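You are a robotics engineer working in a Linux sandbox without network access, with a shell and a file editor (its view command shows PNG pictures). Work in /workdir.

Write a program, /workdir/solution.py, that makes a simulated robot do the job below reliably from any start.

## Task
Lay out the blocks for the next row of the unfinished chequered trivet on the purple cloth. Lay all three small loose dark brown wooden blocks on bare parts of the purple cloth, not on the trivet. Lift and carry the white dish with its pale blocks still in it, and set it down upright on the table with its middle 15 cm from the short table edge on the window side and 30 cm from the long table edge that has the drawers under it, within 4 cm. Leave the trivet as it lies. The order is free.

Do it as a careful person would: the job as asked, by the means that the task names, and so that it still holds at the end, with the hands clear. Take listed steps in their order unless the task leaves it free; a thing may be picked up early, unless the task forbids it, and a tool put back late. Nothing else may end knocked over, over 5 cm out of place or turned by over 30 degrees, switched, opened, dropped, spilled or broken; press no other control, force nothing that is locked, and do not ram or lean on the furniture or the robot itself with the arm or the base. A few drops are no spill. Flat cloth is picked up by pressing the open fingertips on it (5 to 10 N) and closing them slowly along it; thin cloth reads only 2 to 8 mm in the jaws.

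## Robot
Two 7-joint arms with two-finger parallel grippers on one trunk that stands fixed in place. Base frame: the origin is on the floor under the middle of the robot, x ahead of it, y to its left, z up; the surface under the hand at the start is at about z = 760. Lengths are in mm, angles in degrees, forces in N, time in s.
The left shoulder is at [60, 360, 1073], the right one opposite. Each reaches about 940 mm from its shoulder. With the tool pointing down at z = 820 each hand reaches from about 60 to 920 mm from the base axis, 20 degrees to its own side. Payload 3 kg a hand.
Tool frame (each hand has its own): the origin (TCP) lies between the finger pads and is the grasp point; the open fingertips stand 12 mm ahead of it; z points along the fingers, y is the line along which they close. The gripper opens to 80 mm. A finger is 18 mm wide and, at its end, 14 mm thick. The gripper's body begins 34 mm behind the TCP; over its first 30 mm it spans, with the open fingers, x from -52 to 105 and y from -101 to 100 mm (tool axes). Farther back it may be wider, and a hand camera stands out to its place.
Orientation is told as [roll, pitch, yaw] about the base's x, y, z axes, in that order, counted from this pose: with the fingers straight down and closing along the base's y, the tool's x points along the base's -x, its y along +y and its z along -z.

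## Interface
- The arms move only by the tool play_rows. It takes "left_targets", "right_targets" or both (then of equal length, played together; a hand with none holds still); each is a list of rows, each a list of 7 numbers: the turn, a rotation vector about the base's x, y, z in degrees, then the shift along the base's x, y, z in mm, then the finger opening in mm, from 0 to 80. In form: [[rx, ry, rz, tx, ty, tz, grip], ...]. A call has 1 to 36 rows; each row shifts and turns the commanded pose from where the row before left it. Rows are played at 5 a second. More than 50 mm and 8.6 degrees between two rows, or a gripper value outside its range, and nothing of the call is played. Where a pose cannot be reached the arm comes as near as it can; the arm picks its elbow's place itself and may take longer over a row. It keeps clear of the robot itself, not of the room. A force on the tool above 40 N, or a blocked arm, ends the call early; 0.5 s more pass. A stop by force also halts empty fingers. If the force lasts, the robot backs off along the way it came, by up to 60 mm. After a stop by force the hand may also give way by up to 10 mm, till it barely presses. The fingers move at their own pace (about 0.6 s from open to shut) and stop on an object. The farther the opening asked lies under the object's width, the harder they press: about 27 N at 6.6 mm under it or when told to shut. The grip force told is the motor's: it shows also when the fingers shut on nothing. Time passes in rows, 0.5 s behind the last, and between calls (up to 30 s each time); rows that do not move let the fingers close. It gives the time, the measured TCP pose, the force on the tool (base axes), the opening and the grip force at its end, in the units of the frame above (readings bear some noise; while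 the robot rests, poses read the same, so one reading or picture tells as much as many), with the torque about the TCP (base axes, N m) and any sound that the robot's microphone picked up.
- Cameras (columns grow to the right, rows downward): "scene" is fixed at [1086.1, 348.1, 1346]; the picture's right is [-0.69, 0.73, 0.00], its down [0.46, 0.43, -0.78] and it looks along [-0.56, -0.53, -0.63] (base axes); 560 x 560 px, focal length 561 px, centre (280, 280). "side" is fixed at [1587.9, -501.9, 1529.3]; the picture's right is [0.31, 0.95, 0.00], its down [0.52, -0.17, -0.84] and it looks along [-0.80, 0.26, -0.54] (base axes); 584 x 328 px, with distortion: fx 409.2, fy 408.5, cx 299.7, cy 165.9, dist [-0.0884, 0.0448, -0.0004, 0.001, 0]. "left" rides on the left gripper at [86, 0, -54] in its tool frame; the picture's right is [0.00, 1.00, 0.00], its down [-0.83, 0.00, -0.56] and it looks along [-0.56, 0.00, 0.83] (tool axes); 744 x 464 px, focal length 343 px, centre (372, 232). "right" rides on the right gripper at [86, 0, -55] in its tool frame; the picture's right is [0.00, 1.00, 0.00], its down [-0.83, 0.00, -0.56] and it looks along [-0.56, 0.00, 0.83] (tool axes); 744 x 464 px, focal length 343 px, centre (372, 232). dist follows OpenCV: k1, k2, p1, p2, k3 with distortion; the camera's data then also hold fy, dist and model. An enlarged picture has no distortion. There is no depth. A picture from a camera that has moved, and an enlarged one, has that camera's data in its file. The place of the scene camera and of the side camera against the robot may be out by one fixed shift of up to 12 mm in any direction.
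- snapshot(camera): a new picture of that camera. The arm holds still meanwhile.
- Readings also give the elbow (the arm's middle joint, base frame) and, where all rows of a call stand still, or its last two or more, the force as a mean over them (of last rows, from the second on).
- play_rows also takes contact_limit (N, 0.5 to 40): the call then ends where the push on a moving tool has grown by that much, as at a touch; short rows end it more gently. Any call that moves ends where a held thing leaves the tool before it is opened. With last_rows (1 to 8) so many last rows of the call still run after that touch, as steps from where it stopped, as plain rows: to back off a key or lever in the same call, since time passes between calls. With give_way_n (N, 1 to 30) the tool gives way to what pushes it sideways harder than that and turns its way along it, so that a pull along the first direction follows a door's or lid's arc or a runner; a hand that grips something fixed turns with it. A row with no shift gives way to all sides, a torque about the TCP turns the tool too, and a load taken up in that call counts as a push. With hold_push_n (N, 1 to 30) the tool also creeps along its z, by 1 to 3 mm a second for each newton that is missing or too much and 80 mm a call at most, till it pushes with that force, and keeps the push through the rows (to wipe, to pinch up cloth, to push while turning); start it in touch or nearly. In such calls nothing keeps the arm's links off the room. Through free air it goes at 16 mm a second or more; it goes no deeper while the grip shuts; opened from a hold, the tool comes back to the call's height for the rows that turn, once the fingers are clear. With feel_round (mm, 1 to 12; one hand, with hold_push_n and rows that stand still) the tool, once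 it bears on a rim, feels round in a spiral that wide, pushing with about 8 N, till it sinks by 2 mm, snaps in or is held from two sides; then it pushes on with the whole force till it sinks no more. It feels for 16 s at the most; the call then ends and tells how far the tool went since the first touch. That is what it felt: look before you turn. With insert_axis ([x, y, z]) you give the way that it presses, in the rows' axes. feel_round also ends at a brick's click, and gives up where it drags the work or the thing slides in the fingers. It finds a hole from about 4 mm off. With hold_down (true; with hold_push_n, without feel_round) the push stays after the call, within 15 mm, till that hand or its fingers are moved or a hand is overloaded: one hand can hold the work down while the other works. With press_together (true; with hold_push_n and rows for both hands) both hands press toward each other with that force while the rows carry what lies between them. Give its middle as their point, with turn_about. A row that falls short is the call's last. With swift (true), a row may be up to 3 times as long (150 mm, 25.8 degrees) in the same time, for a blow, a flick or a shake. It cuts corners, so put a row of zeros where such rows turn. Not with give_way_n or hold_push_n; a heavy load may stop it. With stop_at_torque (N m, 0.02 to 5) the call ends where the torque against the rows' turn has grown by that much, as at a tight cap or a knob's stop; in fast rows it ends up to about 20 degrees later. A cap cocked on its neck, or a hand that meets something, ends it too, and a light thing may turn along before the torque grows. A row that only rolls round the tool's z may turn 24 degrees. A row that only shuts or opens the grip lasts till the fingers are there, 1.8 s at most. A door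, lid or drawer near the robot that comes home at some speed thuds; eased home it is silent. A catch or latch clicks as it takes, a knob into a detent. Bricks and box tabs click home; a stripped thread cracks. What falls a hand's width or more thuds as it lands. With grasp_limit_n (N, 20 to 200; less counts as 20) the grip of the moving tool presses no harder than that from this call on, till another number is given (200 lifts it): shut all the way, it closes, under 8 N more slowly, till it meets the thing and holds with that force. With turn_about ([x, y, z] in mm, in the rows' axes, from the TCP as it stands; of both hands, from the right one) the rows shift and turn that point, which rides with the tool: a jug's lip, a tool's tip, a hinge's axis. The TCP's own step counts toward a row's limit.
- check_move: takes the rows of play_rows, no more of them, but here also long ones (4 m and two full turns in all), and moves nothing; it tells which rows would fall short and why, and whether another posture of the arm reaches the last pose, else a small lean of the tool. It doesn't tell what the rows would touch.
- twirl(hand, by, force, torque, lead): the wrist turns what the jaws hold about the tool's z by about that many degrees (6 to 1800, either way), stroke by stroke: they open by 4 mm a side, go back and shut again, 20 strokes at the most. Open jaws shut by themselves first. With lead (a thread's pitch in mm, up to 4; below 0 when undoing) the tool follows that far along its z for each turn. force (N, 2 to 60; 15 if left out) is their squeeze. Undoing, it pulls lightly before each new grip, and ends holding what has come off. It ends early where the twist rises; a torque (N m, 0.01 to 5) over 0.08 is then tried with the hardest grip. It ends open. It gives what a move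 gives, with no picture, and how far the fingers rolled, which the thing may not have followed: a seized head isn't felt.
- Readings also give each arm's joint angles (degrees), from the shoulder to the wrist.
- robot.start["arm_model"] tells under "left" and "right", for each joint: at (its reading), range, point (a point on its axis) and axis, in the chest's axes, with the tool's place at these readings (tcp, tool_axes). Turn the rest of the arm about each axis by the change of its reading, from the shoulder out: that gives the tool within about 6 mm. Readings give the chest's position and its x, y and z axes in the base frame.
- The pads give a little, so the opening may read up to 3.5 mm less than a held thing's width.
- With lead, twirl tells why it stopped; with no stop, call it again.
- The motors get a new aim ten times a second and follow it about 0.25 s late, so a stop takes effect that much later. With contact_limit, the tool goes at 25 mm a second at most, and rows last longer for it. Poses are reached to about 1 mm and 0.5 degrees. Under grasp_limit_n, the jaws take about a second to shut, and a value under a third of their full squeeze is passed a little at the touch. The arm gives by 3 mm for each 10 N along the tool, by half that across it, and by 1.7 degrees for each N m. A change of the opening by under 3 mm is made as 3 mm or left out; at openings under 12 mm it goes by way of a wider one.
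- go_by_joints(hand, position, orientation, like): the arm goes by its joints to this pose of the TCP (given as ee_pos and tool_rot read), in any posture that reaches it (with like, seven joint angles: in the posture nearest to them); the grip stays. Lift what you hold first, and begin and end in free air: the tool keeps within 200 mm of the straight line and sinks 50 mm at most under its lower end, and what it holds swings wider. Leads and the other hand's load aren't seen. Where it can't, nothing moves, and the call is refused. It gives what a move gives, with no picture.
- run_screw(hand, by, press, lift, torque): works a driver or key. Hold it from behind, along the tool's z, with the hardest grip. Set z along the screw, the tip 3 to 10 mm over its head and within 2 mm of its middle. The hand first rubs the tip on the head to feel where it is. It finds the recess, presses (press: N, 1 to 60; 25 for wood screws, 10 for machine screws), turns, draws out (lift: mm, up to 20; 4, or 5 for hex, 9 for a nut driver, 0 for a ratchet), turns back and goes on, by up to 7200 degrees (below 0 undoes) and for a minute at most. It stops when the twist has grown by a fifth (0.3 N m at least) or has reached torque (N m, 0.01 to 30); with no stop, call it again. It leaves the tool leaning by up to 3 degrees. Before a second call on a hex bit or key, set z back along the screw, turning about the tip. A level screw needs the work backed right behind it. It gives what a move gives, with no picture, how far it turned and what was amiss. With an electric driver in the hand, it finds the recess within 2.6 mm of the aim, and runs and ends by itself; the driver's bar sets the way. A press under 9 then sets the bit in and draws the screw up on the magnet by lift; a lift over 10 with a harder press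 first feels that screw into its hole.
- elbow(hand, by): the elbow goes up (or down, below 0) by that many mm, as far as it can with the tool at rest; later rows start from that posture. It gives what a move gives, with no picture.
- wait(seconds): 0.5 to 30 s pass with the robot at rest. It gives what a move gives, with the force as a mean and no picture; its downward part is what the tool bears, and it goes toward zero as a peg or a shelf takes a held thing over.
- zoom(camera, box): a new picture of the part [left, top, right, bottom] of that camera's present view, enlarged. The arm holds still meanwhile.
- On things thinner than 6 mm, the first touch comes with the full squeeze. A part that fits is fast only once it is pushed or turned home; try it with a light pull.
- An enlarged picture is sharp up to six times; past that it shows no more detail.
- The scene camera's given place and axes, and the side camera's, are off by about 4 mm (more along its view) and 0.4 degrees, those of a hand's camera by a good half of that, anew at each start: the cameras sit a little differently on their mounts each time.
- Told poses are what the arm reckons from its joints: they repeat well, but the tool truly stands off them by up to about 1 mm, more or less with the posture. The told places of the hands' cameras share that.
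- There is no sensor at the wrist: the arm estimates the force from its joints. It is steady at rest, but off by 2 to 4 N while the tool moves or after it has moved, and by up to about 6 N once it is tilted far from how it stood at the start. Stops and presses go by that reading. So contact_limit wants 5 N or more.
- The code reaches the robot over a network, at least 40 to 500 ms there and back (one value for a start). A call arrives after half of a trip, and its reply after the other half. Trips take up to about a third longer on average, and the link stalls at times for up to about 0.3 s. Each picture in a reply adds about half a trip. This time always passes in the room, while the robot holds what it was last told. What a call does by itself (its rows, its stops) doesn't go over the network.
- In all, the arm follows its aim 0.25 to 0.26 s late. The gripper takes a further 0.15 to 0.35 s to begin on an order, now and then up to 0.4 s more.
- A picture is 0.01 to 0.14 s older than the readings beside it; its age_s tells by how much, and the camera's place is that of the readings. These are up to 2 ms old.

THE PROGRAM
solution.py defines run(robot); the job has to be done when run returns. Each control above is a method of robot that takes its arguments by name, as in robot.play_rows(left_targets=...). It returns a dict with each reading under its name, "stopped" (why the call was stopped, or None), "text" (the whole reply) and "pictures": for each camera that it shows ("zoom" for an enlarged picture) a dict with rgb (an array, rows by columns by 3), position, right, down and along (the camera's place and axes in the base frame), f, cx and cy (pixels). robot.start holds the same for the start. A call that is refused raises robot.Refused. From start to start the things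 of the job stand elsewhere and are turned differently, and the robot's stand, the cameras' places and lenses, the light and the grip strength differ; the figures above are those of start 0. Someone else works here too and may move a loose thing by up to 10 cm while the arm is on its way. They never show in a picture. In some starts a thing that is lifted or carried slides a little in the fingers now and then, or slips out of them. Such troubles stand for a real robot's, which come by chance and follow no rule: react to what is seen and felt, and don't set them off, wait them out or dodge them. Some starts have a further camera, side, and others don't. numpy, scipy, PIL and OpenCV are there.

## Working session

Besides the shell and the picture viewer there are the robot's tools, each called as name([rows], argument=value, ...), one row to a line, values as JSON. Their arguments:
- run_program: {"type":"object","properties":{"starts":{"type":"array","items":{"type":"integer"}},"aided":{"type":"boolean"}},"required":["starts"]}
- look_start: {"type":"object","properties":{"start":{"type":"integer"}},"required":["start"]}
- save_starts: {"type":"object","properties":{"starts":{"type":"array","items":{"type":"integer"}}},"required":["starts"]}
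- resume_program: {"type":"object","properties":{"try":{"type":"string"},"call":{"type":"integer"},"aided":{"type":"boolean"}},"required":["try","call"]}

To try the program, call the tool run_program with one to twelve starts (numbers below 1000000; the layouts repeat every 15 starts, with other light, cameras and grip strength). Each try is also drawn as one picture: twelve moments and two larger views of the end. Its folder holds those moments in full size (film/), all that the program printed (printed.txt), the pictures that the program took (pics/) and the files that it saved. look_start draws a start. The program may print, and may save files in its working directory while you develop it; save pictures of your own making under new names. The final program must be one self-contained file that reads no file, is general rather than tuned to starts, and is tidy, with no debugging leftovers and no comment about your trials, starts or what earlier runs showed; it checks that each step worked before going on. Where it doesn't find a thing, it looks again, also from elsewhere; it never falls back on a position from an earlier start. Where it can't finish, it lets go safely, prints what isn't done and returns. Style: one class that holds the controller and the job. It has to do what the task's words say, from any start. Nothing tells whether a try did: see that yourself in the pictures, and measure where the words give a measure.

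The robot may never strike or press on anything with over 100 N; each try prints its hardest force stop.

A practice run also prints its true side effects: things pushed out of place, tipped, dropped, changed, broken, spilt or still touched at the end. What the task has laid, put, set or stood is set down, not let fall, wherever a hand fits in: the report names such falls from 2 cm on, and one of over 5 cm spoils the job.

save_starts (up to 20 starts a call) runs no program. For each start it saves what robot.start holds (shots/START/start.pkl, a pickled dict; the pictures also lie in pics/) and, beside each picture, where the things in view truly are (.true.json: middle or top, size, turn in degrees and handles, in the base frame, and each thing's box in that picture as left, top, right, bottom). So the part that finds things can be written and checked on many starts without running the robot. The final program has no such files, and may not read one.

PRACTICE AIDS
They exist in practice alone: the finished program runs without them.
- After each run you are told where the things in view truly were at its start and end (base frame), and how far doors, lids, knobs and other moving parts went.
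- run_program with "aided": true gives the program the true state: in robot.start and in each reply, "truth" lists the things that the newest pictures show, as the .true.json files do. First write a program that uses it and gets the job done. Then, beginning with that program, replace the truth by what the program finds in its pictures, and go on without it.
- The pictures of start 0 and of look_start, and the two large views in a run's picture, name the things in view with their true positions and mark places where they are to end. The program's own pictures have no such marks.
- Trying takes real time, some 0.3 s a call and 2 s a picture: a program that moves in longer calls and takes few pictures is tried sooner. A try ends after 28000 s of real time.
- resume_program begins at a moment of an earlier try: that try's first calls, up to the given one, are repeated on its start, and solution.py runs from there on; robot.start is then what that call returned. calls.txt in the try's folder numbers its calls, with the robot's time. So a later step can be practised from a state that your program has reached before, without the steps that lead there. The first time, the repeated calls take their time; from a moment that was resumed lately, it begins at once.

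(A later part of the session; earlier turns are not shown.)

```bash
cd /workdir; ls; wc -l job.py; sed -n 1,400p job.py
```

```text
base.py
data.py
e1.py
e2.py
e3.py
e4.py
e5.py
e6.py
e7.py
ed.py
h.py
ih.py
inh.py
inject.py
job.py
job_v1.py
job_v2.py
job_v3.py
last.py
mkdev.sh
mkinj.sh
mont.py
off.py
pics
prep.py
probe1.py
probe2.py
probe3.py
runs
sd.py
shots
solution.py
start0
summ.py
t1.py
t10.py
t2.py
t3.py
t4.py
t5.py
t6.py
t7.py
t8.py
t9.py
tr.py
v
vis.py
wrap.py
1083 job.py
"""Lay the three dark blocks on the purple cloth, then carry the white dish to its place.

A pose is [x, y, z, roll, pitch, yaw] in the base frame, with the yaw not wrapped. Pictures of
the hand cameras are turned into plan views of the table, whose rows run along x and whose
columns run along y.
"""
import itertools
from collections import namedtuple

import cv2
import numpy as np
from scipy.optimize import least_squares
from scipy.spatial.transform import Rotation

HANDS = ("left", "right")
SIDE = {"left": 1, "right": -1}

# The robot.
SHOULDER = np.array([60.0, 360.0, 1073.0])
TOOL_LENGTH, WRIST_OFFSET = 207.0, 88.0
EASY_STRETCH, FULL_STRETCH = 704.0, 716.0       # from the shoulder to the wrist
YAW_RANGE = (-192.0, 100.0)                     # of the left hand, from the line of its arm
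TOOL_DOWN = np.diag([-1.0, 1.0, -1.0])
CAMERA_AT = np.array([86.0, 0.0, -54.0])
SIGHT_LINE = np.array([-0.43, 0.0, 0.903])      # middle of the view that the fingers leave free
FINGER_ROW = 318                                # picture row at which the fingers begin
FINGER_WIDTH, FINGER_THICKNESS, FINGER_TIP = 18.0, 14.0, 12.0
BODY = np.array([(x, y, -36.0) for x in (-45, 0, 30) for y in range(-100, 101, 25)]
                + [(x, y, -38.0) for x in (70, 105) for y in (-22, 0, 22)])     # its underside
TOUCH = 7.0

# The things.
TABLE_Z = 760.0
CLOTH_THICKNESS = 2.7
BLOCK_COUNT = 3
BLOCK_LENGTH, BLOCK_WIDTH, BLOCK_HEIGHT = 25.0, 13.0, 8.0
DISH_RADIUS, DISH_FOOT_RADIUS, DISH_HEIGHT = 81.5, 58.0, 25.0
RIM_Z = TABLE_Z + DISH_HEIGHT - 0.5
DISH_FROM_SHORT_EDGE, DISH_FROM_LONG_EDGE = 150.0, 300.0

# The handling.
BLOCK_LIFT, RELEASE_HEIGHT, RELEASE_PLAY = 18.0, 2.8, 3.0
DISH_LIFT, DISH_TOLERANCE = 36.0, 22.0
RIM_LEAN, WALL_LEAN = 32.0, 36.0                # of the tool: at the table, and under way

# The map of the table, one cell a millimetre.
MAP_ORIGIN = np.array([400.0, -760.0])
MAP_SHAPE = (760, 1460)
MAP_POINTS = np.moveaxis(np.indices(MAP_SHAPE), 0, -1) + MAP_ORIGIN

Block = namedtuple("Block", "xy angle contrast")
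Dish = namedtuple("Dish", "xy rise tilt", defaults=(0.0, Rotation.identity()))
Grasp = namedtuple("Grasp", "hand pose opening width cost")
Rim = namedtuple("Rim", "xy picture pixels")
View = namedtuple("View", "picture rgb seen mat cloth blocks")


class TrivetJob:
    """The controller of both arms and the job that it does."""

    def __init__(self, robot):
        self.robot = robot
        self.state = robot.start
        self.aim = {hand: self.measured(hand) for hand in HANDS}
        self.opening = {hand: 80.0 for hand in HANDS}
        self.mount_error = {hand: np.zeros(6) for hand in HANDS}
        self.active = None
        self.plain = np.zeros(MAP_SHAPE, bool)      # bare mat, as last seen
        self.purple = np.zeros(MAP_SHAPE, bool)     # bare cloth, as last seen
        self.outline = np.zeros(MAP_SHAPE, bool)    # the whole cloth
        self.trivet = np.zeros(MAP_SHAPE, bool)
        self.blocks = []
        self.misses = []                            # where a thing was sought or gripped in vain
        self.carries = 0
        self.dish = None
        self.dish_turn = 0.0
        self.rim_radius = DISH_RADIUS + 1           # as the pictures show it
        self.corner = self.inward = None

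    # ------------------------------------------------------------------ geometry

    @staticmethod
    def turn(pose):
        return Rotation.from_euler("xyz", pose[3:], degrees=True)

    def tool_axes(self, pose):
        return self.turn(pose).as_matrix() @ TOOL_DOWN

    @staticmethod
    def heading(angle):
        return np.array([np.cos(np.radians(angle)), np.sin(np.radians(angle))])

    @staticmethod
    def shoulder(hand):
        return SHOULDER * [1, SIDE[hand], 1]

    def bearing(self, hand, point):
        dx, dy = point[:2] - self.shoulder(hand)[:2]
        return np.degrees(np.arctan2(dy, dx))

    @staticmethod
    def raised(pose, height):
        return pose + [0, 0, height, 0, 0, 0]

    def drawn_back(self, pose, distance):
        return pose - np.r_[distance * self.tool_axes(pose)[:, 2], 0, 0, 0]

    def stretch(self, hand, pose):
        """How far the wrist has to be from the shoulder for this pose."""
        axis = self.tool_axes(pose)[:, 2]
        span = pose[:3] - TOOL_LENGTH * axis - self.shoulder(hand)
        along = span @ axis
        return np.hypot(along, np.linalg.norm(span - along * axis) - WRIST_OFFSET)

    def yaws(self, hand, point, yaw, period=360):
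        """The equivalents of a yaw that the wrist allows at this point."""
        options = yaw + period * np.arange(-720 // period, 720 // period + 1)
        twist = SIDE[hand] * (options - self.bearing(hand, point))
        return options[(twist >= YAW_RANGE[0]) & (twist <= YAW_RANGE[1])]

    def within_reach(self, hand, pose):
        """The pose, drawn toward the shoulder if the arm is too short for it."""
        pose = pose.copy()
        while (excess := self.stretch(hand, pose) - FULL_STRETCH) > 0:
            pose[:2] -= (excess + 0.1) * self.heading(self.bearing(hand, pose))
        return pose

    def rectangle(self, xy, angle, length, width, across=0.0):
        """Points that cover a rectangle lying along the angle, shifted across it."""
        u, v = np.meshgrid(np.linspace(-length, length, 5) / 2,
                           np.linspace(-width, width, 4) / 2 + across)
        return (np.asarray(xy)[..., None, :] + u.reshape(-1, 1) * self.heading(angle)
                + v.reshape(-1, 1) * self.heading(angle + 90))

    def fingertips(self, xy, yaw, opening):
        offset = (opening + FINGER_THICKNESS) / 2
        return np.concatenate([self.rectangle(xy, yaw, FINGER_WIDTH, FINGER_THICKNESS, across)
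                               for across in (-offset, offset)], axis=-2)

    def gap_to_block(self, points, xy, angle, inset=0.0):
        """The distance of each point from a block's outline, drawn in by the inset."""
        along, across = (abs((points - xy) @ self.heading(angle + turn)) + inset for turn in (0, 90))
        return np.hypot(np.maximum(along - BLOCK_LENGTH / 2, 0), np.maximum(across - BLOCK_WIDTH / 2, 0))

    # ------------------------------------------------------------------ motion

    def measured(self, hand):
        pose = np.r_[self.state[hand + "_ee_pos"], self.state[hand + "_tool_rot"]]
        rough_yaw = self.bearing(hand, pose) + SIDE[hand] * self.state[hand + "_joint angles"][6]
        pose[5] += 360 * round((rough_yaw - pose[5]) / 360)
        return pose

    def width(self, hand):
        return self.state[hand + "_width"]

    def holding(self, hand):
        return self.opening[hand] == 0 and self.width(hand) > 0.9

    def move(self, hand, *poses, pace=35.0, **options):
        """Go straight from pose to pose, by pace mm a row. True if the last one was reached."""
        path = [self.aim[hand]]
        for pose in poses:
            start, span = path[-1], pose - path[-1]
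            size = np.linalg.norm(span[:3]) + 5.5 * np.linalg.norm(span[3:])
            shares = np.linspace(0, 1, int(size / pace) + 2)[1:]
            path += [self.within_reach(hand, start + share * span) for share in shares]
        rows = [[*(self.turn(b) * self.turn(a).inv()).as_rotvec(degrees=True).tolist(),
                 *(b - a)[:3].tolist(), self.opening[hand]] for a, b in zip(path, path[1:])]
        for first in range(0, len(rows), 36):
            self.state = self.robot.play_rows(**{hand + "_targets": rows[first:first + 36]},
                                              **options)
            if self.state["stopped"]:
                break
        miss = abs(self.measured(hand) - path[-1])
        self.aim[hand] = self.measured(hand) if self.state["stopped"] else path[-1]
        return not self.state["stopped"] and miss[:3].max() < 4 and miss[3:].max() < 2

    def home_in(self, hand, pose, **options):
        """A move from free air that also takes out what the arm stands off its aim."""
        self.aim[hand] = self.measured(hand)
        return self.move(hand, pose, **options)

    def grip(self, hand, opening):
        self.opening[hand] = float(opening)
        self.state = self.robot.play_rows(**{hand + "_targets": [[0] * 6 + [float(opening)]]})

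    def travel(self, hand, pose):
        """Take an empty hand to a pose over everything on the table, the other out of its way."""
        if self.active != hand:
            for other in HANDS:
                if other != hand:
                    self.park(other)
            self.active = hand
        start = self.aim[hand]
        far = np.linalg.norm((pose - start)[:2]) > 120 or abs(pose - start)[3:].max() > 60
        height = TABLE_Z + (110 if far else 60)
        ends = [self.raised(end, height - end[2]) for end in (start, pose) if end[2] < height]
        return self.move(hand, *ends, pose) or self.home_in(hand, pose)

    def park(self, hand):
        rest = np.array([430.0, SIDE[hand] * 520.0, TABLE_Z + 240, 0, 0, 0])
        start = self.aim[hand]
        if abs(start - rest).max() > 5:
            self.move(hand, self.raised(start, max(TABLE_Z + 150 - start[2], 0)), rest)
        if self.active == hand:
            self.active = None

    def lower(self, hand, pose, pace=2.5):
        """Go gently to a pose, stopping at a touch. Returns how much higher the tool stayed."""
        self.home_in(hand, pose, pace=pace, contact_limit=TOUCH)
        return self.aim[hand][2] - pose[2]

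    # ------------------------------------------------------------------ pictures

    @staticmethod
    def camera(picture, error):
        """The place of a camera and the matrix that takes a direction to its pixel."""
        axes = np.array([picture["right"], picture["down"], picture["along"]], float).T
        place = picture["position"] + axes @ error[:3]
        axes = axes @ Rotation.from_rotvec(error[3:], degrees=True).as_matrix()
        lens = np.array([[picture["f"], 0, picture["cx"] - 0.5],
                         [0, picture["f"], picture["cy"] - 0.5], [0, 0, 1]])
        return place, lens @ axes.T

    def homography(self, picture, z, error=None):
        """The matrix that takes (x, y, 1) to a pixel: at the height z, or on the plane z . (x, y, 1)."""
        place, matrix = self.camera(picture, picture["error"] if error is None else error)
        onto_plane = np.array([[1, 0, 0], [0, 1, 0], z if np.ndim(z) else [0, 0, z]])
        return matrix @ (onto_plane - np.outer(place, [0, 0, 1]))

    @staticmethod
    def apply(matrix, points):
        mapped = points @ matrix[:, :2].T + matrix[:, 2]
        return mapped[..., :2] / mapped[..., 2:]

    def plan_view(self, picture, z, origin=MAP_ORIGIN, shape=MAP_SHAPE, cell=1.0, slant=2.0):
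        """The picture as seen from straight above at the height z, and where it shows well."""
        cells = np.array([[0, cell, origin[0]], [cell, 0, origin[1]], [0, 0, 1]])
        matrix = self.homography(picture, z) @ cells
        usable = np.zeros(picture["rgb"].shape[:2], np.uint8)
        usable[2:FINGER_ROW, 2:-2] = 255
        rgb, seen = (cv2.warpPerspective(image, matrix, shape[::-1],
                                         flags=cv2.INTER_LINEAR | cv2.WARP_INVERSE_MAP)
                     for image in (np.ascontiguousarray(picture["rgb"]), usable))
        x, y = np.ogrid[:shape[0], :shape[1]]
        place = picture["position"]
        aside = np.hypot(origin[0] + cell * x - place[0], origin[1] + cell * y - place[1])
        return rgb.astype(np.float32), (seen == 255) & (aside < slant * (place[2] - TABLE_Z))

    @staticmethod
    def at(grid, points):
        """The values of a map at points of the table."""
        cells = np.rint(np.asarray(points) - MAP_ORIGIN).astype(int)
        cells = np.clip(cells, 0, np.array(MAP_SHAPE) - 1)
        return grid[cells[..., 0], cells[..., 1]]

    @staticmethod
    def points_of(mask):
        return np.argwhere(mask) + MAP_ORIGIN

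    @staticmethod
    def morph(mask, operation, size):
        disc = cv2.getStructuringElement(cv2.MORPH_ELLIPSE, (size, size))
        return cv2.morphologyEx(mask.astype(np.uint8), operation, disc) > 0

    @staticmethod
    def room_in(mask):
        """For each cell, how far it is from the nearest one outside the mask."""
        return cv2.distanceTransform(mask.astype(np.uint8), cv2.DIST_L2, 5)

    @staticmethod
    def patches(mask, least=1):
        """The connected parts of a mask with at least so many cells, the largest first."""
        count, labels, stats, _ = cv2.connectedComponentsWithStats(mask.astype(np.uint8))
        areas = stats[:, cv2.CC_STAT_AREA]
        return [labels == i for i in sorted(range(1, count), key=lambda i: -areas[i])
                if areas[i] >= least]

    @staticmethod
    def colours(rgb):
        """Logarithm of the chroma, hue angle and logarithm of red over blue."""
        red, green, blue = np.moveaxis(rgb, -1, 0)
        a, b = red - (green + blue) / 2, 0.866 * (green - blue)
        return np.log(np.hypot(a, b) + 2), np.arctan2(b, a), np.log((red + 3) / (blue + 3))

    @staticmethod
    def is_purple(rgb):
        red, green, blue = np.moveaxis(rgb, -1, 0)
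        purple = (blue - green > 0.22 * red + 2) & (red > 1.3 * green) & (red > blue)
        return purple & (red > 0.42 * np.median(red[purple])) if purple.any() else purple

    def is_mat(self, rgb):
        """Cells of the red-brown mat, with its grooves and cords."""
        smooth = cv2.medianBlur(rgb.astype(np.uint8), 7).astype(np.float32)
        _, hue, redness = self.colours(smooth)
        likely = (redness > 0.6) & (hue > -0.1) & (hue < 0.42)
        if not likely.any():
            return likely
        hue -= np.median(hue[likely])
        mat = (hue > -0.2) & (hue < 0.17) & (redness > 0.6 * np.median(redness[likely]))
        return self.morph(self.morph(mat, cv2.MORPH_CLOSE, 7), cv2.MORPH_OPEN, 9)

    def look(self, hand):
        """Take a picture and bring the maps and the list of blocks up to date."""
        picture = dict(self.robot.snapshot(camera=hand)["pictures"][hand],
                       error=self.mount_error[hand])
        rgb, seen = self.plan_view(picture, TABLE_Z + CLOTH_THICKNESS)
        cloth = self.is_purple(cv2.GaussianBlur(rgb, (0, 0), 0.6)) & seen
        view = View(picture, rgb, seen, self.is_mat(rgb) & seen & ~cloth, cloth, [])
        inner = self.room_in(seen)
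        self.plain[inner > 4] = view.mat[inner > 4]
        self.purple[seen] = cloth[seen]
        view.blocks.extend(self.find_blocks(view))
        self.blocks = view.blocks + [
            old for old in self.blocks if self.at(inner, old.xy) < 25
            and all(np.linalg.norm(old.xy - new.xy) > 12 for new in view.blocks)]
        return view

    def view_pose(self, hand, xy, distance, yaws):
        """The handiest pose from which the camera looks steeply down on a point."""
        best, least = None, np.inf
        for yaw, pitch in itertools.product(yaws, range(-10, 41, 5)):
            pose = np.array([0.0, 0, 0, 0, pitch, yaw])
            pose[:3] = np.r_[xy, TABLE_Z] - self.tool_axes(pose) @ (CAMERA_AT + distance * SIGHT_LINE)
            cost = (abs(pitch - 25) + 0.2 * abs(yaw - self.aim[hand][5])
                    + 2 * max(self.stretch(hand, pose) - EASY_STRETCH, 0))
            if cost < least:
                best, least = pose, cost
        return self.within_reach(hand, best)

    def look_at(self, xy, distance, hand=None, yaws=None, twist=0):
        """Look at a point of the table: with one of the yaws, or else twisted off the arm's line."""
        hand = hand or self.nearer_hand(xy)
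        if yaws is None:
            yaws = self.yaws(hand, xy, self.bearing(hand, xy) + twist, 180)
        self.travel(hand, self.view_pose(hand, xy, distance, yaws))
        return self.look(hand)

    def nearer_hand(self, xy):
        """The hand that is out already if the point is well within its reach, else the nearer."""
        distance = {hand: np.linalg.norm(xy - self.shoulder(hand)[:2]) for hand in HANDS}
        if self.active and distance[self.active] < 800:
            return self.active
        return min(HANDS, key=distance.get)

    def survey(self, attempt=0, until=lambda: False):
        """Look over all that the arms reach; each further attempt does so from other places."""
        shift = 55 * self.heading(140 * attempt) * (attempt > 0)
        for hand in ("left", "right"):
            for x, y in ((620, 340), (820, 340), (820, 100), (620, 100))[::SIDE[hand]]:
                xy = np.array([x, SIDE[hand] * y - 30]) + shift
                self.note_dish(self.look_at(xy, 300, hand, [(0, 25, -25)[attempt % 3]]))
                if until():
                    return

    def calibrate(self, hand):
        """Find how the camera really sits, from views of the mat with the wrist turned."""
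        xy = self.clear_place(np.array([660.0, SIDE[hand] * 130.0]), 70)
        if xy is None:
            return
        pictures = [self.look_at(xy, 190, hand, [self.bearing(hand, xy) + twist]).picture
                    for twist in (-75, -25, 25, 75)]
        pairs = [(a, b, *self.match_mat(a, b, xy)) for a, b in zip(pictures, pictures[1:])]
        pairs = [pair for pair in pairs if len(pair[2]) >= 6]

        def misfit(error):
            gaps = [self.apply(np.linalg.inv(self.homography(a, TABLE_Z, error)), in_a)
                    - self.apply(np.linalg.inv(self.homography(b, TABLE_Z, error)), in_b)
                    for a, b, in_a, in_b in pairs]
            return np.r_[np.concatenate(gaps).ravel(), error[:3] / 3, error[3:] / 0.15]

        if len(pairs) >= 2:
            error = least_squares(misfit, np.zeros(6), loss="soft_l1").x
            if np.linalg.norm(error[:3]) < 14:
                self.mount_error[hand] = error

    def match_mat(self, first, second, xy):
        """Pixels of two pictures that show the same points of the mat round xy."""
        cell, half, search = 0.5, 30, 14
        origin, shape = xy - 100, (400, 400)
        (a, seen_a), (b, seen_b) = (self.plan_view(picture, TABLE_Z, origin, shape, cell)
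                                    for picture in (first, second))
        usable = seen_a & seen_b & self.is_mat(cv2.blur(a, (5, 5)))
        a, b = (red - cv2.GaussianBlur(red, (0, 0), 8) for red in (a[..., 0], b[..., 0]))
        reach = half + search
        matches = []
        for i, j in itertools.product(range(reach, shape[0] - reach, 24), repeat=2):
            window = np.s_[i - reach:i + reach + 1, j - reach:j + reach + 1]
            if usable[window].mean() > 0.97:
                fit = cv2.matchTemplate(b[window], a[i - half:i + half + 1, j - half:j + half + 1],
                                        cv2.TM_CCOEFF_NORMED)
                shift = np.array(np.unravel_index(fit.argmax(), fit.shape)) - search
                if fit.max() > 0.6 and abs(shift).max() < search:
                    matches.append([(i, j), (i, j) + shift])
        points = origin + cell * np.reshape(matches, (-1, 2, 2))
        return (self.apply(self.homography(first, TABLE_Z), points[:, 0]),
                self.apply(self.homography(second, TABLE_Z), points[:, 1]))

    def clear_place(self, near, room, allowed=lambda xy: True):
        """The allowed point nearest to near that has so much bare mat all round."""
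```

```bash
cd /workdir; sed -n 400,780p job.py
```

```text
        """The allowed point nearest to near that has so much bare mat all round."""
        points = self.points_of(self.room_in(self.plain) >= room)
        points = points[(points % 10 == 0).all(axis=1)]
        for xy in points[np.argsort(np.linalg.norm(points - near, axis=1))]:
            if allowed(xy) and all(np.linalg.norm(xy - block.xy) > 55 for block in self.blocks):
                return xy
        return None

    # ------------------------------------------------------------------ finding the table's corner

    def find_corner(self):
        """Measure the corner between the short edge before the robot and the long edge at its left."""
        table = self.patches(self.morph(self.plain, cv2.MORPH_OPEN, 31))
        if not table:
            return False
        corner = self.rough_corner(table[0])
        for attempt in range(5):
            view = self.look_at(corner + [25 + 5 * attempt, -50], 330, "left", [0])
            red, green, blue = np.moveaxis(cv2.blur(view.rgb, (3, 3)), -1, 0)
            brown = self.morph((red > 1.4 * np.maximum(green, blue)) & view.seen, cv2.MORPH_CLOSE, 9)
            table = self.patches(self.morph(brown, cv2.MORPH_OPEN, 15), 10000)
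            if not table:
                return False
            aimed, corner = corner, self.rough_corner(table[0])
            edges = [self.fit_edge(table[0], view.seen, axis, corner) for axis in (0, 1)]
            if np.linalg.norm(corner - aimed) < 35 and None not in edges:
                normals, offsets = map(np.array, zip(*edges))
                if abs(normals[0] @ normals[1]) < 0.08:
                    self.corner, self.inward = np.linalg.solve(normals, offsets), normals
                    return True
        return False

    def rough_corner(self, table):
        """The near left corner of as much of the table as a mask shows."""
        front = int(np.median(table[:, table.any(axis=0)].argmax(axis=0)))
        strip = self.patches(table[front + 15:front + 75])
        return MAP_ORIGIN + [front, np.argwhere(strip[0])[:, 1].max() if strip else MAP_SHAPE[1] / 2]

    def fit_edge(self, table, seen, axis, corner):
        """The inward normal and offset of the table's near (axis 0) or left (axis 1) edge."""
        outward = np.array([-1, 0] if axis == 0 else [0, 1])
        beyond = np.roll(~table & (self.room_in(seen) > 10), -outward, (0, 1))
        points = self.points_of(table & beyond)
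        along = abs(points - corner)[:, 1 - axis]
        points = points[(along > 20) & (along < 260) & (abs(points - corner)[:, axis] < 120)]
        if len(points) < 60:
            return None
        dx, dy, x, y = cv2.fitLine(points.astype(np.float32), cv2.DIST_L1, 0, 0.01, 0.01).ravel()
        normal = np.array([dy, -dx]) * np.sign(np.array([dy, -dx]) @ -outward)
        straight = np.mean(abs((points - [x, y]) @ normal) < 4) > 0.6
        return (normal, normal @ [x, y]) if straight else None

    # ------------------------------------------------------------------ finding the cloth and blocks

    def find_cloth(self):
        """Map the cloth's outline and the trivet on it."""
        for distance in (270, 330):
            parts = self.patches(self.morph(self.purple, cv2.MORPH_CLOSE, 9), 2000)
            if not parts:
                return False
            points = self.points_of(parts[0])
            view = self.look_at((points.min(axis=0) + points.max(axis=0)) / 2, distance, "right")
            parts = self.patches(self.morph(view.cloth, cv2.MORPH_CLOSE, 9), 400)
            if not parts:
                continue
            cells = np.argwhere(np.any(parts, axis=0))[:, ::-1].astype(np.int32)
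            outline = cv2.fillConvexPoly(np.zeros(MAP_SHAPE, np.uint8), cv2.convexHull(cells), 1) > 0
            covered = self.patches(self.morph(outline & ~view.cloth, cv2.MORPH_OPEN, 9), 3000)
            if covered and self.room_in(view.seen)[outline].min() > 3:
                self.outline = outline
                self.trivet = self.morph(covered[0], cv2.MORPH_CLOSE, 15)
                near_cloth = self.morph(outline, cv2.MORPH_DILATE, 21)
                self.blocks = [old for old in self.blocks if not self.at(near_cloth, old.xy)]
                return True
        return False

    @staticmethod
    def local_median(values, valid, low, high):
        """The median of the valid values within 30 cells, or of all of them where few are near."""
        scaled = np.clip((values - low) / (high - low) * 255, 0, 255).astype(np.uint8)
        overall = np.median(scaled[valid])
        scaled[~valid] = np.indices(values.shape).sum(axis=0)[~valid] % 2 * 255
        median = cv2.medianBlur(scaled, 61).astype(np.float32)
        median[cv2.blur(valid.astype(np.float32), (61, 61)) < 0.1] = overall
        return median / 255 * (high - low) + low

    def block_mask(self, length, width, angle, radius, cell=1.0):
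        x, y = cell * np.mgrid[-radius:radius + 1, -radius:radius + 1]
        c, s = self.heading(angle)
        return (abs(c * x + s * y) <= length / 2) & (abs(c * y - s * x) <= width / 2)

    def set_off_from_cloth(self, tone, rgb, view, points, neutral, full):
        """A block-likeness in which the cloth and its hem count as nothing, dark things on it fully."""
        red, green, blue = np.moveaxis(rgb, -1, 0)
        level = np.median(view.rgb[view.mat][:, 0])
        pink = blue - green > 0.08 * level + 0.1 * red
        pink &= self.at(self.morph(view.cloth, cv2.MORPH_DILATE, 11), points)
        inside = self.at(self.morph(self.outline, cv2.MORPH_ERODE, 7) & ~self.trivet, points)
        return np.where(pink, neutral, np.where(inside & (red < level), full, tone))

    def find_blocks(self, view):
        """Dark blocks: patches of their size that are duller and less orange than the mat."""
        if view.mat.sum() < 2000:
            return []
        rgb = cv2.GaussianBlur(view.rgb, (0, 0), 0.8)
        chroma, hue, _ = self.colours(rgb)
        tone = (chroma - self.local_median(chroma, view.mat, 1, 6)
                + 3 * (hue - self.local_median(hue, view.mat, -0.6, 1)))
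        tone = self.set_off_from_cloth(np.clip(tone, -1.5, 0.3), rgb, view, MAP_POINTS, 0, -1)
        tone = cv2.GaussianBlur(np.float32(tone * view.seen), (0, 0), 1)
        score = np.min([cv2.dilate(tone, self.block_mask(17, 6, angle, 9).astype(np.uint8))
                        for angle in range(0, 180, 15)], axis=0)
        count, _, stats, centres = cv2.connectedComponentsWithStats(
            np.uint8((score < -0.36) & ~self.trivet))
        blocks = []
        for i in range(1, count):
            if stats[i, cv2.CC_STAT_AREA] < 900:
                block = self.fit_block(view, centres[i][::-1] + MAP_ORIGIN)
                if block and all(np.linalg.norm(block.xy - other.xy) > 10 for other in blocks):
                    blocks.append(block)
        return blocks

    def fit_block(self, view, xy):
        """Fit a block's top face near xy; None if no block lies free there."""
        cell, radius, z = 0.5, 44, TABLE_Z + BLOCK_HEIGHT - 1
        if self.at(self.outline, xy):
            z += CLOTH_THICKNESS
        origin = xy - 36
        rgb, seen = self.plan_view(view.picture, z, origin, (145, 145), cell)
        rgb = cv2.GaussianBlur(rgb, (0, 0), 1)
        _, hue, redness = self.colours(rgb)
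        mat_rgb = np.median(view.rgb[view.mat], axis=0)
        _, mat_hue, mat_redness = self.colours(mat_rgb)
        tone = redness - mat_redness + 2 * (hue - mat_hue)
        around = origin + cell * np.moveaxis(np.indices(seen.shape), 0, -1)
        mat = self.at(view.mat & ~self.outline, around)
        if mat.mean() > 0.2:
            tone -= np.median(tone[mat])
        tone = self.set_off_from_cloth(np.clip(tone, -0.5, 0.05), rgb, view, around, 0.05, -0.5)
        tone = np.float32(np.where(seen, tone, 0.05))
        sight = np.r_[xy, z] - view.picture["position"]
        foot = sight[:2] / sight[2] * (BLOCK_HEIGHT - 2) / cell
        best = (np.inf,)
        for angle in range(0, 180, 3):
            top = self.block_mask(BLOCK_LENGTH - 0.5, BLOCK_WIDTH - 0.5, angle, radius, cell)
            body = np.any([np.roll(top, np.rint(share * foot).astype(int), (0, 1))
                           for share in (0, 0.5, 1)], axis=0)
            ring = self.morph(body, cv2.MORPH_DILATE, 13) & ~body
            fit = cv2.matchTemplate(tone, np.float32(top / top.sum() - ring / ring.sum()), cv2.TM_CCORR)
            if fit.min() < best[0]:
                best = (fit.min(), np.unravel_index(fit.argmin(), fit.shape), angle)
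        block = Block(origin + cell * (np.array(best[1]) + radius), float(best[2]), -float(best[0]))
        face = self.gap_to_block(around, block.xy, block.angle, inset=2) == 0
        even = np.percentile(tone[face], 80) < -0.24
        red, green, blue = np.percentile(rgb[face], 20, axis=0)
        dark = red < 1.1 * mat_rgb[0] and green < 0.75 * mat_rgb[0] and blue > 0.7 * green
        circle = block.xy + 24 * self.heading(np.arange(0, 360, 10)).T
        free = self.at(view.mat | view.cloth | self.outline, circle).mean() > 0.65
        whole = self.at(view.seen, self.rectangle(block.xy, block.angle, 31, 19)).all()
        apart = self.at(self.trivet, around[face]).mean() < 0.2
        return block if block.contrast > 0.23 and even and dark and free and whole and apart else None

    def is_laid(self, block):
        points = self.rectangle(block.xy, block.angle, BLOCK_LENGTH - 2, BLOCK_WIDTH - 2)
        return self.at(self.outline & ~self.trivet, points).all()

    def misses_at(self, xy):
        return sum(np.linalg.norm(xy - other) < 10 for other in self.misses)

    def loose_blocks(self):
        """The blocks worth going for, the most promising first."""
        def distances(block):
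            return [np.linalg.norm(block.xy - self.shoulder(hand)[:2]) for hand in HANDS]

        loose = [block for block in self.blocks
                 if not self.is_laid(block) and self.misses_at(block.xy) < 6 and min(distances(block)) < 950]
        return sorted(loose, key=lambda block: (self.misses_at(block.xy), block.contrast < 0.27,
                                                distances(block)[1]))

    def block_near(self, xy, within):
        near = [block for block in self.blocks if np.linalg.norm(block.xy - xy) < within]
        return min(near, key=lambda block: np.linalg.norm(block.xy - xy), default=None)

    def look_at_cloth(self, distance):
        """Look closely at the widest bare part of the cloth, mapping it anew if it has shifted."""
        for _ in range(2):
            parts = self.patches(self.morph(self.outline & ~self.trivet, cv2.MORPH_OPEN, 31))
            middle = self.points_of(parts[0] if parts else self.outline).mean(axis=0)
            view = self.look_at(middle, distance, "right")
            if (view.cloth & ~self.morph(self.outline, cv2.MORPH_DILATE, 13)).sum() < 300:
                break
            self.find_cloth()
        return view

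    def heights(self):
        """How high things may stand: the cloth, the blocks, and all else as high as the dish."""
        bare = self.morph(self.plain | self.outline, cv2.MORPH_CLOSE, 15)
        if self.corner is not None:
            bare |= ((MAP_POINTS - self.corner) @ self.inward.T).min(axis=2) < 20
        height = np.where(bare, 0, DISH_HEIGHT + 2)
        height[self.outline] = CLOTH_THICKNESS + BLOCK_HEIGHT + 1
        for block in self.blocks:
            centre = np.rint(block.xy - MAP_ORIGIN).astype(int)
            around = height[centre[0] - 14:centre[0] + 15, centre[1] - 14:centre[1] + 15]
            np.maximum(around, BLOCK_HEIGHT, out=around)
        return cv2.dilate(height.astype(np.float32), np.ones((25, 25), np.uint8))

    def body_gap(self, heights, pose):
        """How far the gripper's body stays above the things under it."""
        points = pose[:3] + BODY @ self.tool_axes(pose).T
        return (points[:, 2] - TABLE_Z - self.at(heights, points[:, :2])).min()

    # ------------------------------------------------------------------ planning for the blocks

    def choose_spot(self, view, count):
        """Where the next of so many blocks goes, so that they all have the most room."""
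        if count == 0:
            return None
        bare = self.room_in(self.morph(view.cloth, cv2.MORPH_OPEN, 3) & self.outline)
        raised = self.morph(self.outline, cv2.MORPH_ERODE, 9) & ~view.cloth
        clear = self.room_in(~self.morph(raised, cv2.MORPH_OPEN, 3))
        centres = self.points_of(bare > BLOCK_WIDTH / 2)
        centres = centres[(centres % 2 == 0).all(axis=1)]
        centres = centres[np.linalg.norm(centres - self.shoulder("right")[:2], axis=1) < 840]
        (_, _), _, tilt = cv2.minAreaRect(self.points_of(self.outline).astype(np.float32))
        spots, outlines, room = [], [], []
        for angle in (tilt, tilt - 90):
            block = self.rectangle(centres, angle, BLOCK_LENGTH, BLOCK_WIDTH)
            fingers = self.fingertips(centres, angle, BLOCK_WIDTH + 2 * RELEASE_PLAY)
            margin = np.minimum(self.at(bare, block).min(axis=1), self.at(clear, fingers).min(axis=1))
            for i in np.flatnonzero(margin > 1):
                if self.placings("right", centres[i], angle, -15):
                    spots.append(Block(centres[i], angle, 0.0))
                    outlines.append(np.concatenate([block[i], fingers[i]]))
                    room.append(margin[i])
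        if not spots:
            return None
        gaps = np.array([self.gap_to_block(np.array(outlines), spot.xy, spot.angle).min(axis=1)
                         for spot in spots])
        for wanted in range(count, 0, -1):
            margin, first = self.roomiest(np.array(room), gaps, wanted)
            if margin > 1:
                return spots[first]
        return None

    def roomiest(self, room, gaps, count):
        """The largest margin that so many spots can have together, and the first of them."""
        if count == 1:
            return room.max(), room.argmax()
        best, first = 0.0, None
        for i in np.argsort(-room):
            if room[i] <= best:
                break
            margin, _ = self.roomiest(np.minimum(np.minimum(room, room[i]), gaps[i]), gaps, count - 1)
            if margin > best:
                best, first = margin, i
        return best, first

    @staticmethod
    def touch_height(pitch):
        """The height of the TCP at which the fingertips meet the table."""
        lean = np.radians(pitch)
        return TABLE_Z + FINGER_TIP * np.cos(lean) + FINGER_WIDTH / 2 * abs(np.sin(lean))

    def placings(self, hand, xy, angle, pitch):
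        """The poses in which a hand with this pitch reaches a spot with the tool along the angle."""
        poses = [np.r_[xy, self.touch_height(pitch), 0, pitch, yaw]
                 for yaw in self.yaws(hand, xy, angle, 180)]
        return [pose for pose in poses if self.stretch(hand, pose) < EASY_STRETCH + 6]

    def grasps(self, block, awkward):
        """Ways to take a block, the best first.

        Plain ones close across its middle. Awkward ones may also close along it, askew or off its
        middle, where the closing jaw sweeps it in: that reaches farther and into tight places.
        """
        own = np.linalg.norm(MAP_POINTS - block.xy, axis=2) < 17
        clear = self.room_in(self.morph(self.plain | self.purple | own, cv2.MORPH_CLOSE, 5))
        heights = self.heights()
        others = [other for other in self.blocks if other is not block]
        ways = [(0, 0, 0, 0)]
        if awkward:
            ways = itertools.product((0, 90), (0, -12, 12), (0, -12, 12, -22, 22), (0, -3, 3))
        found = []
        for quarter, skew, aside, short in ways:
            width = BLOCK_LENGTH if quarter else BLOCK_WIDTH
            opening = min(width + 2 * abs(aside) + (18 if skew else 14), 80)
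            angle = block.angle + quarter + skew
            xy = block.xy + aside * self.heading(angle + 90) + short * self.heading(angle)
            tips = self.fingertips(xy, angle, opening)
            gap = min([self.gap_to_block(tips, other.xy, other.angle).min() for other in others] + [9])
            cost = (quarter / 9 + abs(skew) + abs(aside) / 2 + 3 * abs(short)
                    + 15 * max(4 - gap, 0) + 10 * max(3 - self.at(clear, tips).min(), 0))
            for hand, pitch in itertools.product(HANDS, (0, -8, -15, -21, 8, 15, 25, 33, 39, 44)):
                if np.linalg.norm(xy - self.shoulder(hand)[:2]) > 900:
                    continue
                for yaw in self.yaws(hand, xy, angle, 180):
                    pose = np.r_[xy, self.touch_height(pitch), 0, pitch, yaw]
                    strain = self.stretch(hand, pose) - EASY_STRETCH
                    if strain < FULL_STRETCH - EASY_STRETCH - 1:
                        effort = (abs(pitch) / 2 + 2 * max(strain, 0)
                                  + abs(yaw - self.bearing(hand, xy)) / 20
                                  + 5 * max(-self.body_gap(heights, pose), 0))
                        found.append(Grasp(hand, pose, opening, width, cost + effort))
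        return sorted(found, key=lambda grasp: grasp.cost)

    def plan_transfer(self, block, spot):
        """A grasp and the pose to carry it to: on the spot, or else where the other hand gets at it."""
        direct = [(grasp.cost + abs(place[5] - grasp.pose[5]) / 20, grasp, place)
                  for grasp in self.grasps(block, awkward=False)
                  for place in self.placings(grasp.hand, spot.xy, spot.angle, grasp.pose[4])]
        cost, grasp, place = min(direct, key=lambda plan: plan[0], default=(np.inf, None, None))
        if cost < 50:
            return grasp, place
        for first in self.grasps(block, awkward=True)[:10]:
            def placed(xy):
                return np.r_[xy, first.pose[2:5], first.pose[5] + self.bearing(first.hand, xy)
                             - self.bearing(first.hand, first.pose)]

            def handy(xy):
                return (np.linalg.norm(xy - self.shoulder("right")[:2]) < 750
                        and self.stretch(first.hand, placed(xy)) < EASY_STRETCH)

            xy = self.clear_place(block.xy, 55, handy)
            if xy is not None and first.cost + 15 < cost:
                return first, placed(xy)
        return grasp, place

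    # ------------------------------------------------------------------ handling the blocks

    def pick_block(self, block, grasp):
        """Take the block and lift it. Returns the height at which it was gripped, or None."""
        hand = grasp.hand
        tips = self.fingertips(grasp.pose[:2], grasp.pose[5], grasp.opening)
        pose = self.raised(grasp.pose, 1.5 + CLOTH_THICKNESS * self.at(self.outline, tips).any())
        above = self.raised(pose, BLOCK_HEIGHT + 4)
        self.opening[hand] = grasp.opening
        if not self.travel(hand, self.drawn_back(above, 45)):
            return None
        self.look(hand)
        if self.block_near(block.xy, 7) is None and self.misses_at(block.xy) < 2:
            return None
        self.home_in(hand, above, pace=15)
        if self.lower(hand, pose) < 2.5:
            if self.state["stopped"]:
                self.move(hand, self.raised(self.aim[hand], 1.3))
            self.grip(hand, 0)
            if not self.state["stopped"] and BLOCK_HEIGHT - 3 < self.width(hand) < grasp.width + 2.5:
                height = self.measured(hand)[2]
                self.move(hand, self.raised(self.aim[hand], BLOCK_LIFT), pace=10)
                return height
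            self.grip(hand, grasp.opening)
        self.move(hand, self.raised(above, 20))
        return None

    def carry_block(self, hand, place):
        """Carry the block low and round the front of the trivet, to just over the place."""
        start = self.aim[hand]
        end = np.r_[place[:2], start[2], place[3:]]
        lane = self.points_of(self.trivet)[:, 0].min() - 45
        path = np.array([start, np.r_[min(start[0], lane), start[1:]],
                         np.r_[min(end[0], lane), end[1:]], end])
        heights = self.heights()
        poses = np.concatenate([np.linspace(a, b, 15) for a, b in zip(path, path[1:])])
        tips = np.concatenate([self.fingertips(pose[:2], pose[5], self.width(hand)) for pose in poses])
        lack = max(self.at(heights, tips).max() + 4 - BLOCK_LIFT,
                   4 - min(self.body_gap(heights, pose) for pose in poses))
        if lack > 0:
            path = [self.raised(pose, lack) for pose in path] + [end]
        return self.move(hand, *path, pace=22) and self.holding(hand)

    def set_block_down(self, hand, pose):
        """Lower the block to the pose without pressing it on, let go and rise."""
        if self.holding(hand) and self.lower(hand, pose) > 0.3:
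            touched = self.aim[hand]
            self.move(hand, self.raised(touched, 5), self.raised(touched, 1.5), pace=2)
        self.grip(hand, max(self.width(hand) + 0.8, BLOCK_WIDTH) + 2 * RELEASE_PLAY)
        self.move(hand, self.raised(self.aim[hand], 35), pace=12)

    def transfer(self, block, spot):
        """Move a block onto the spot or toward it. True if it was lifted."""
```

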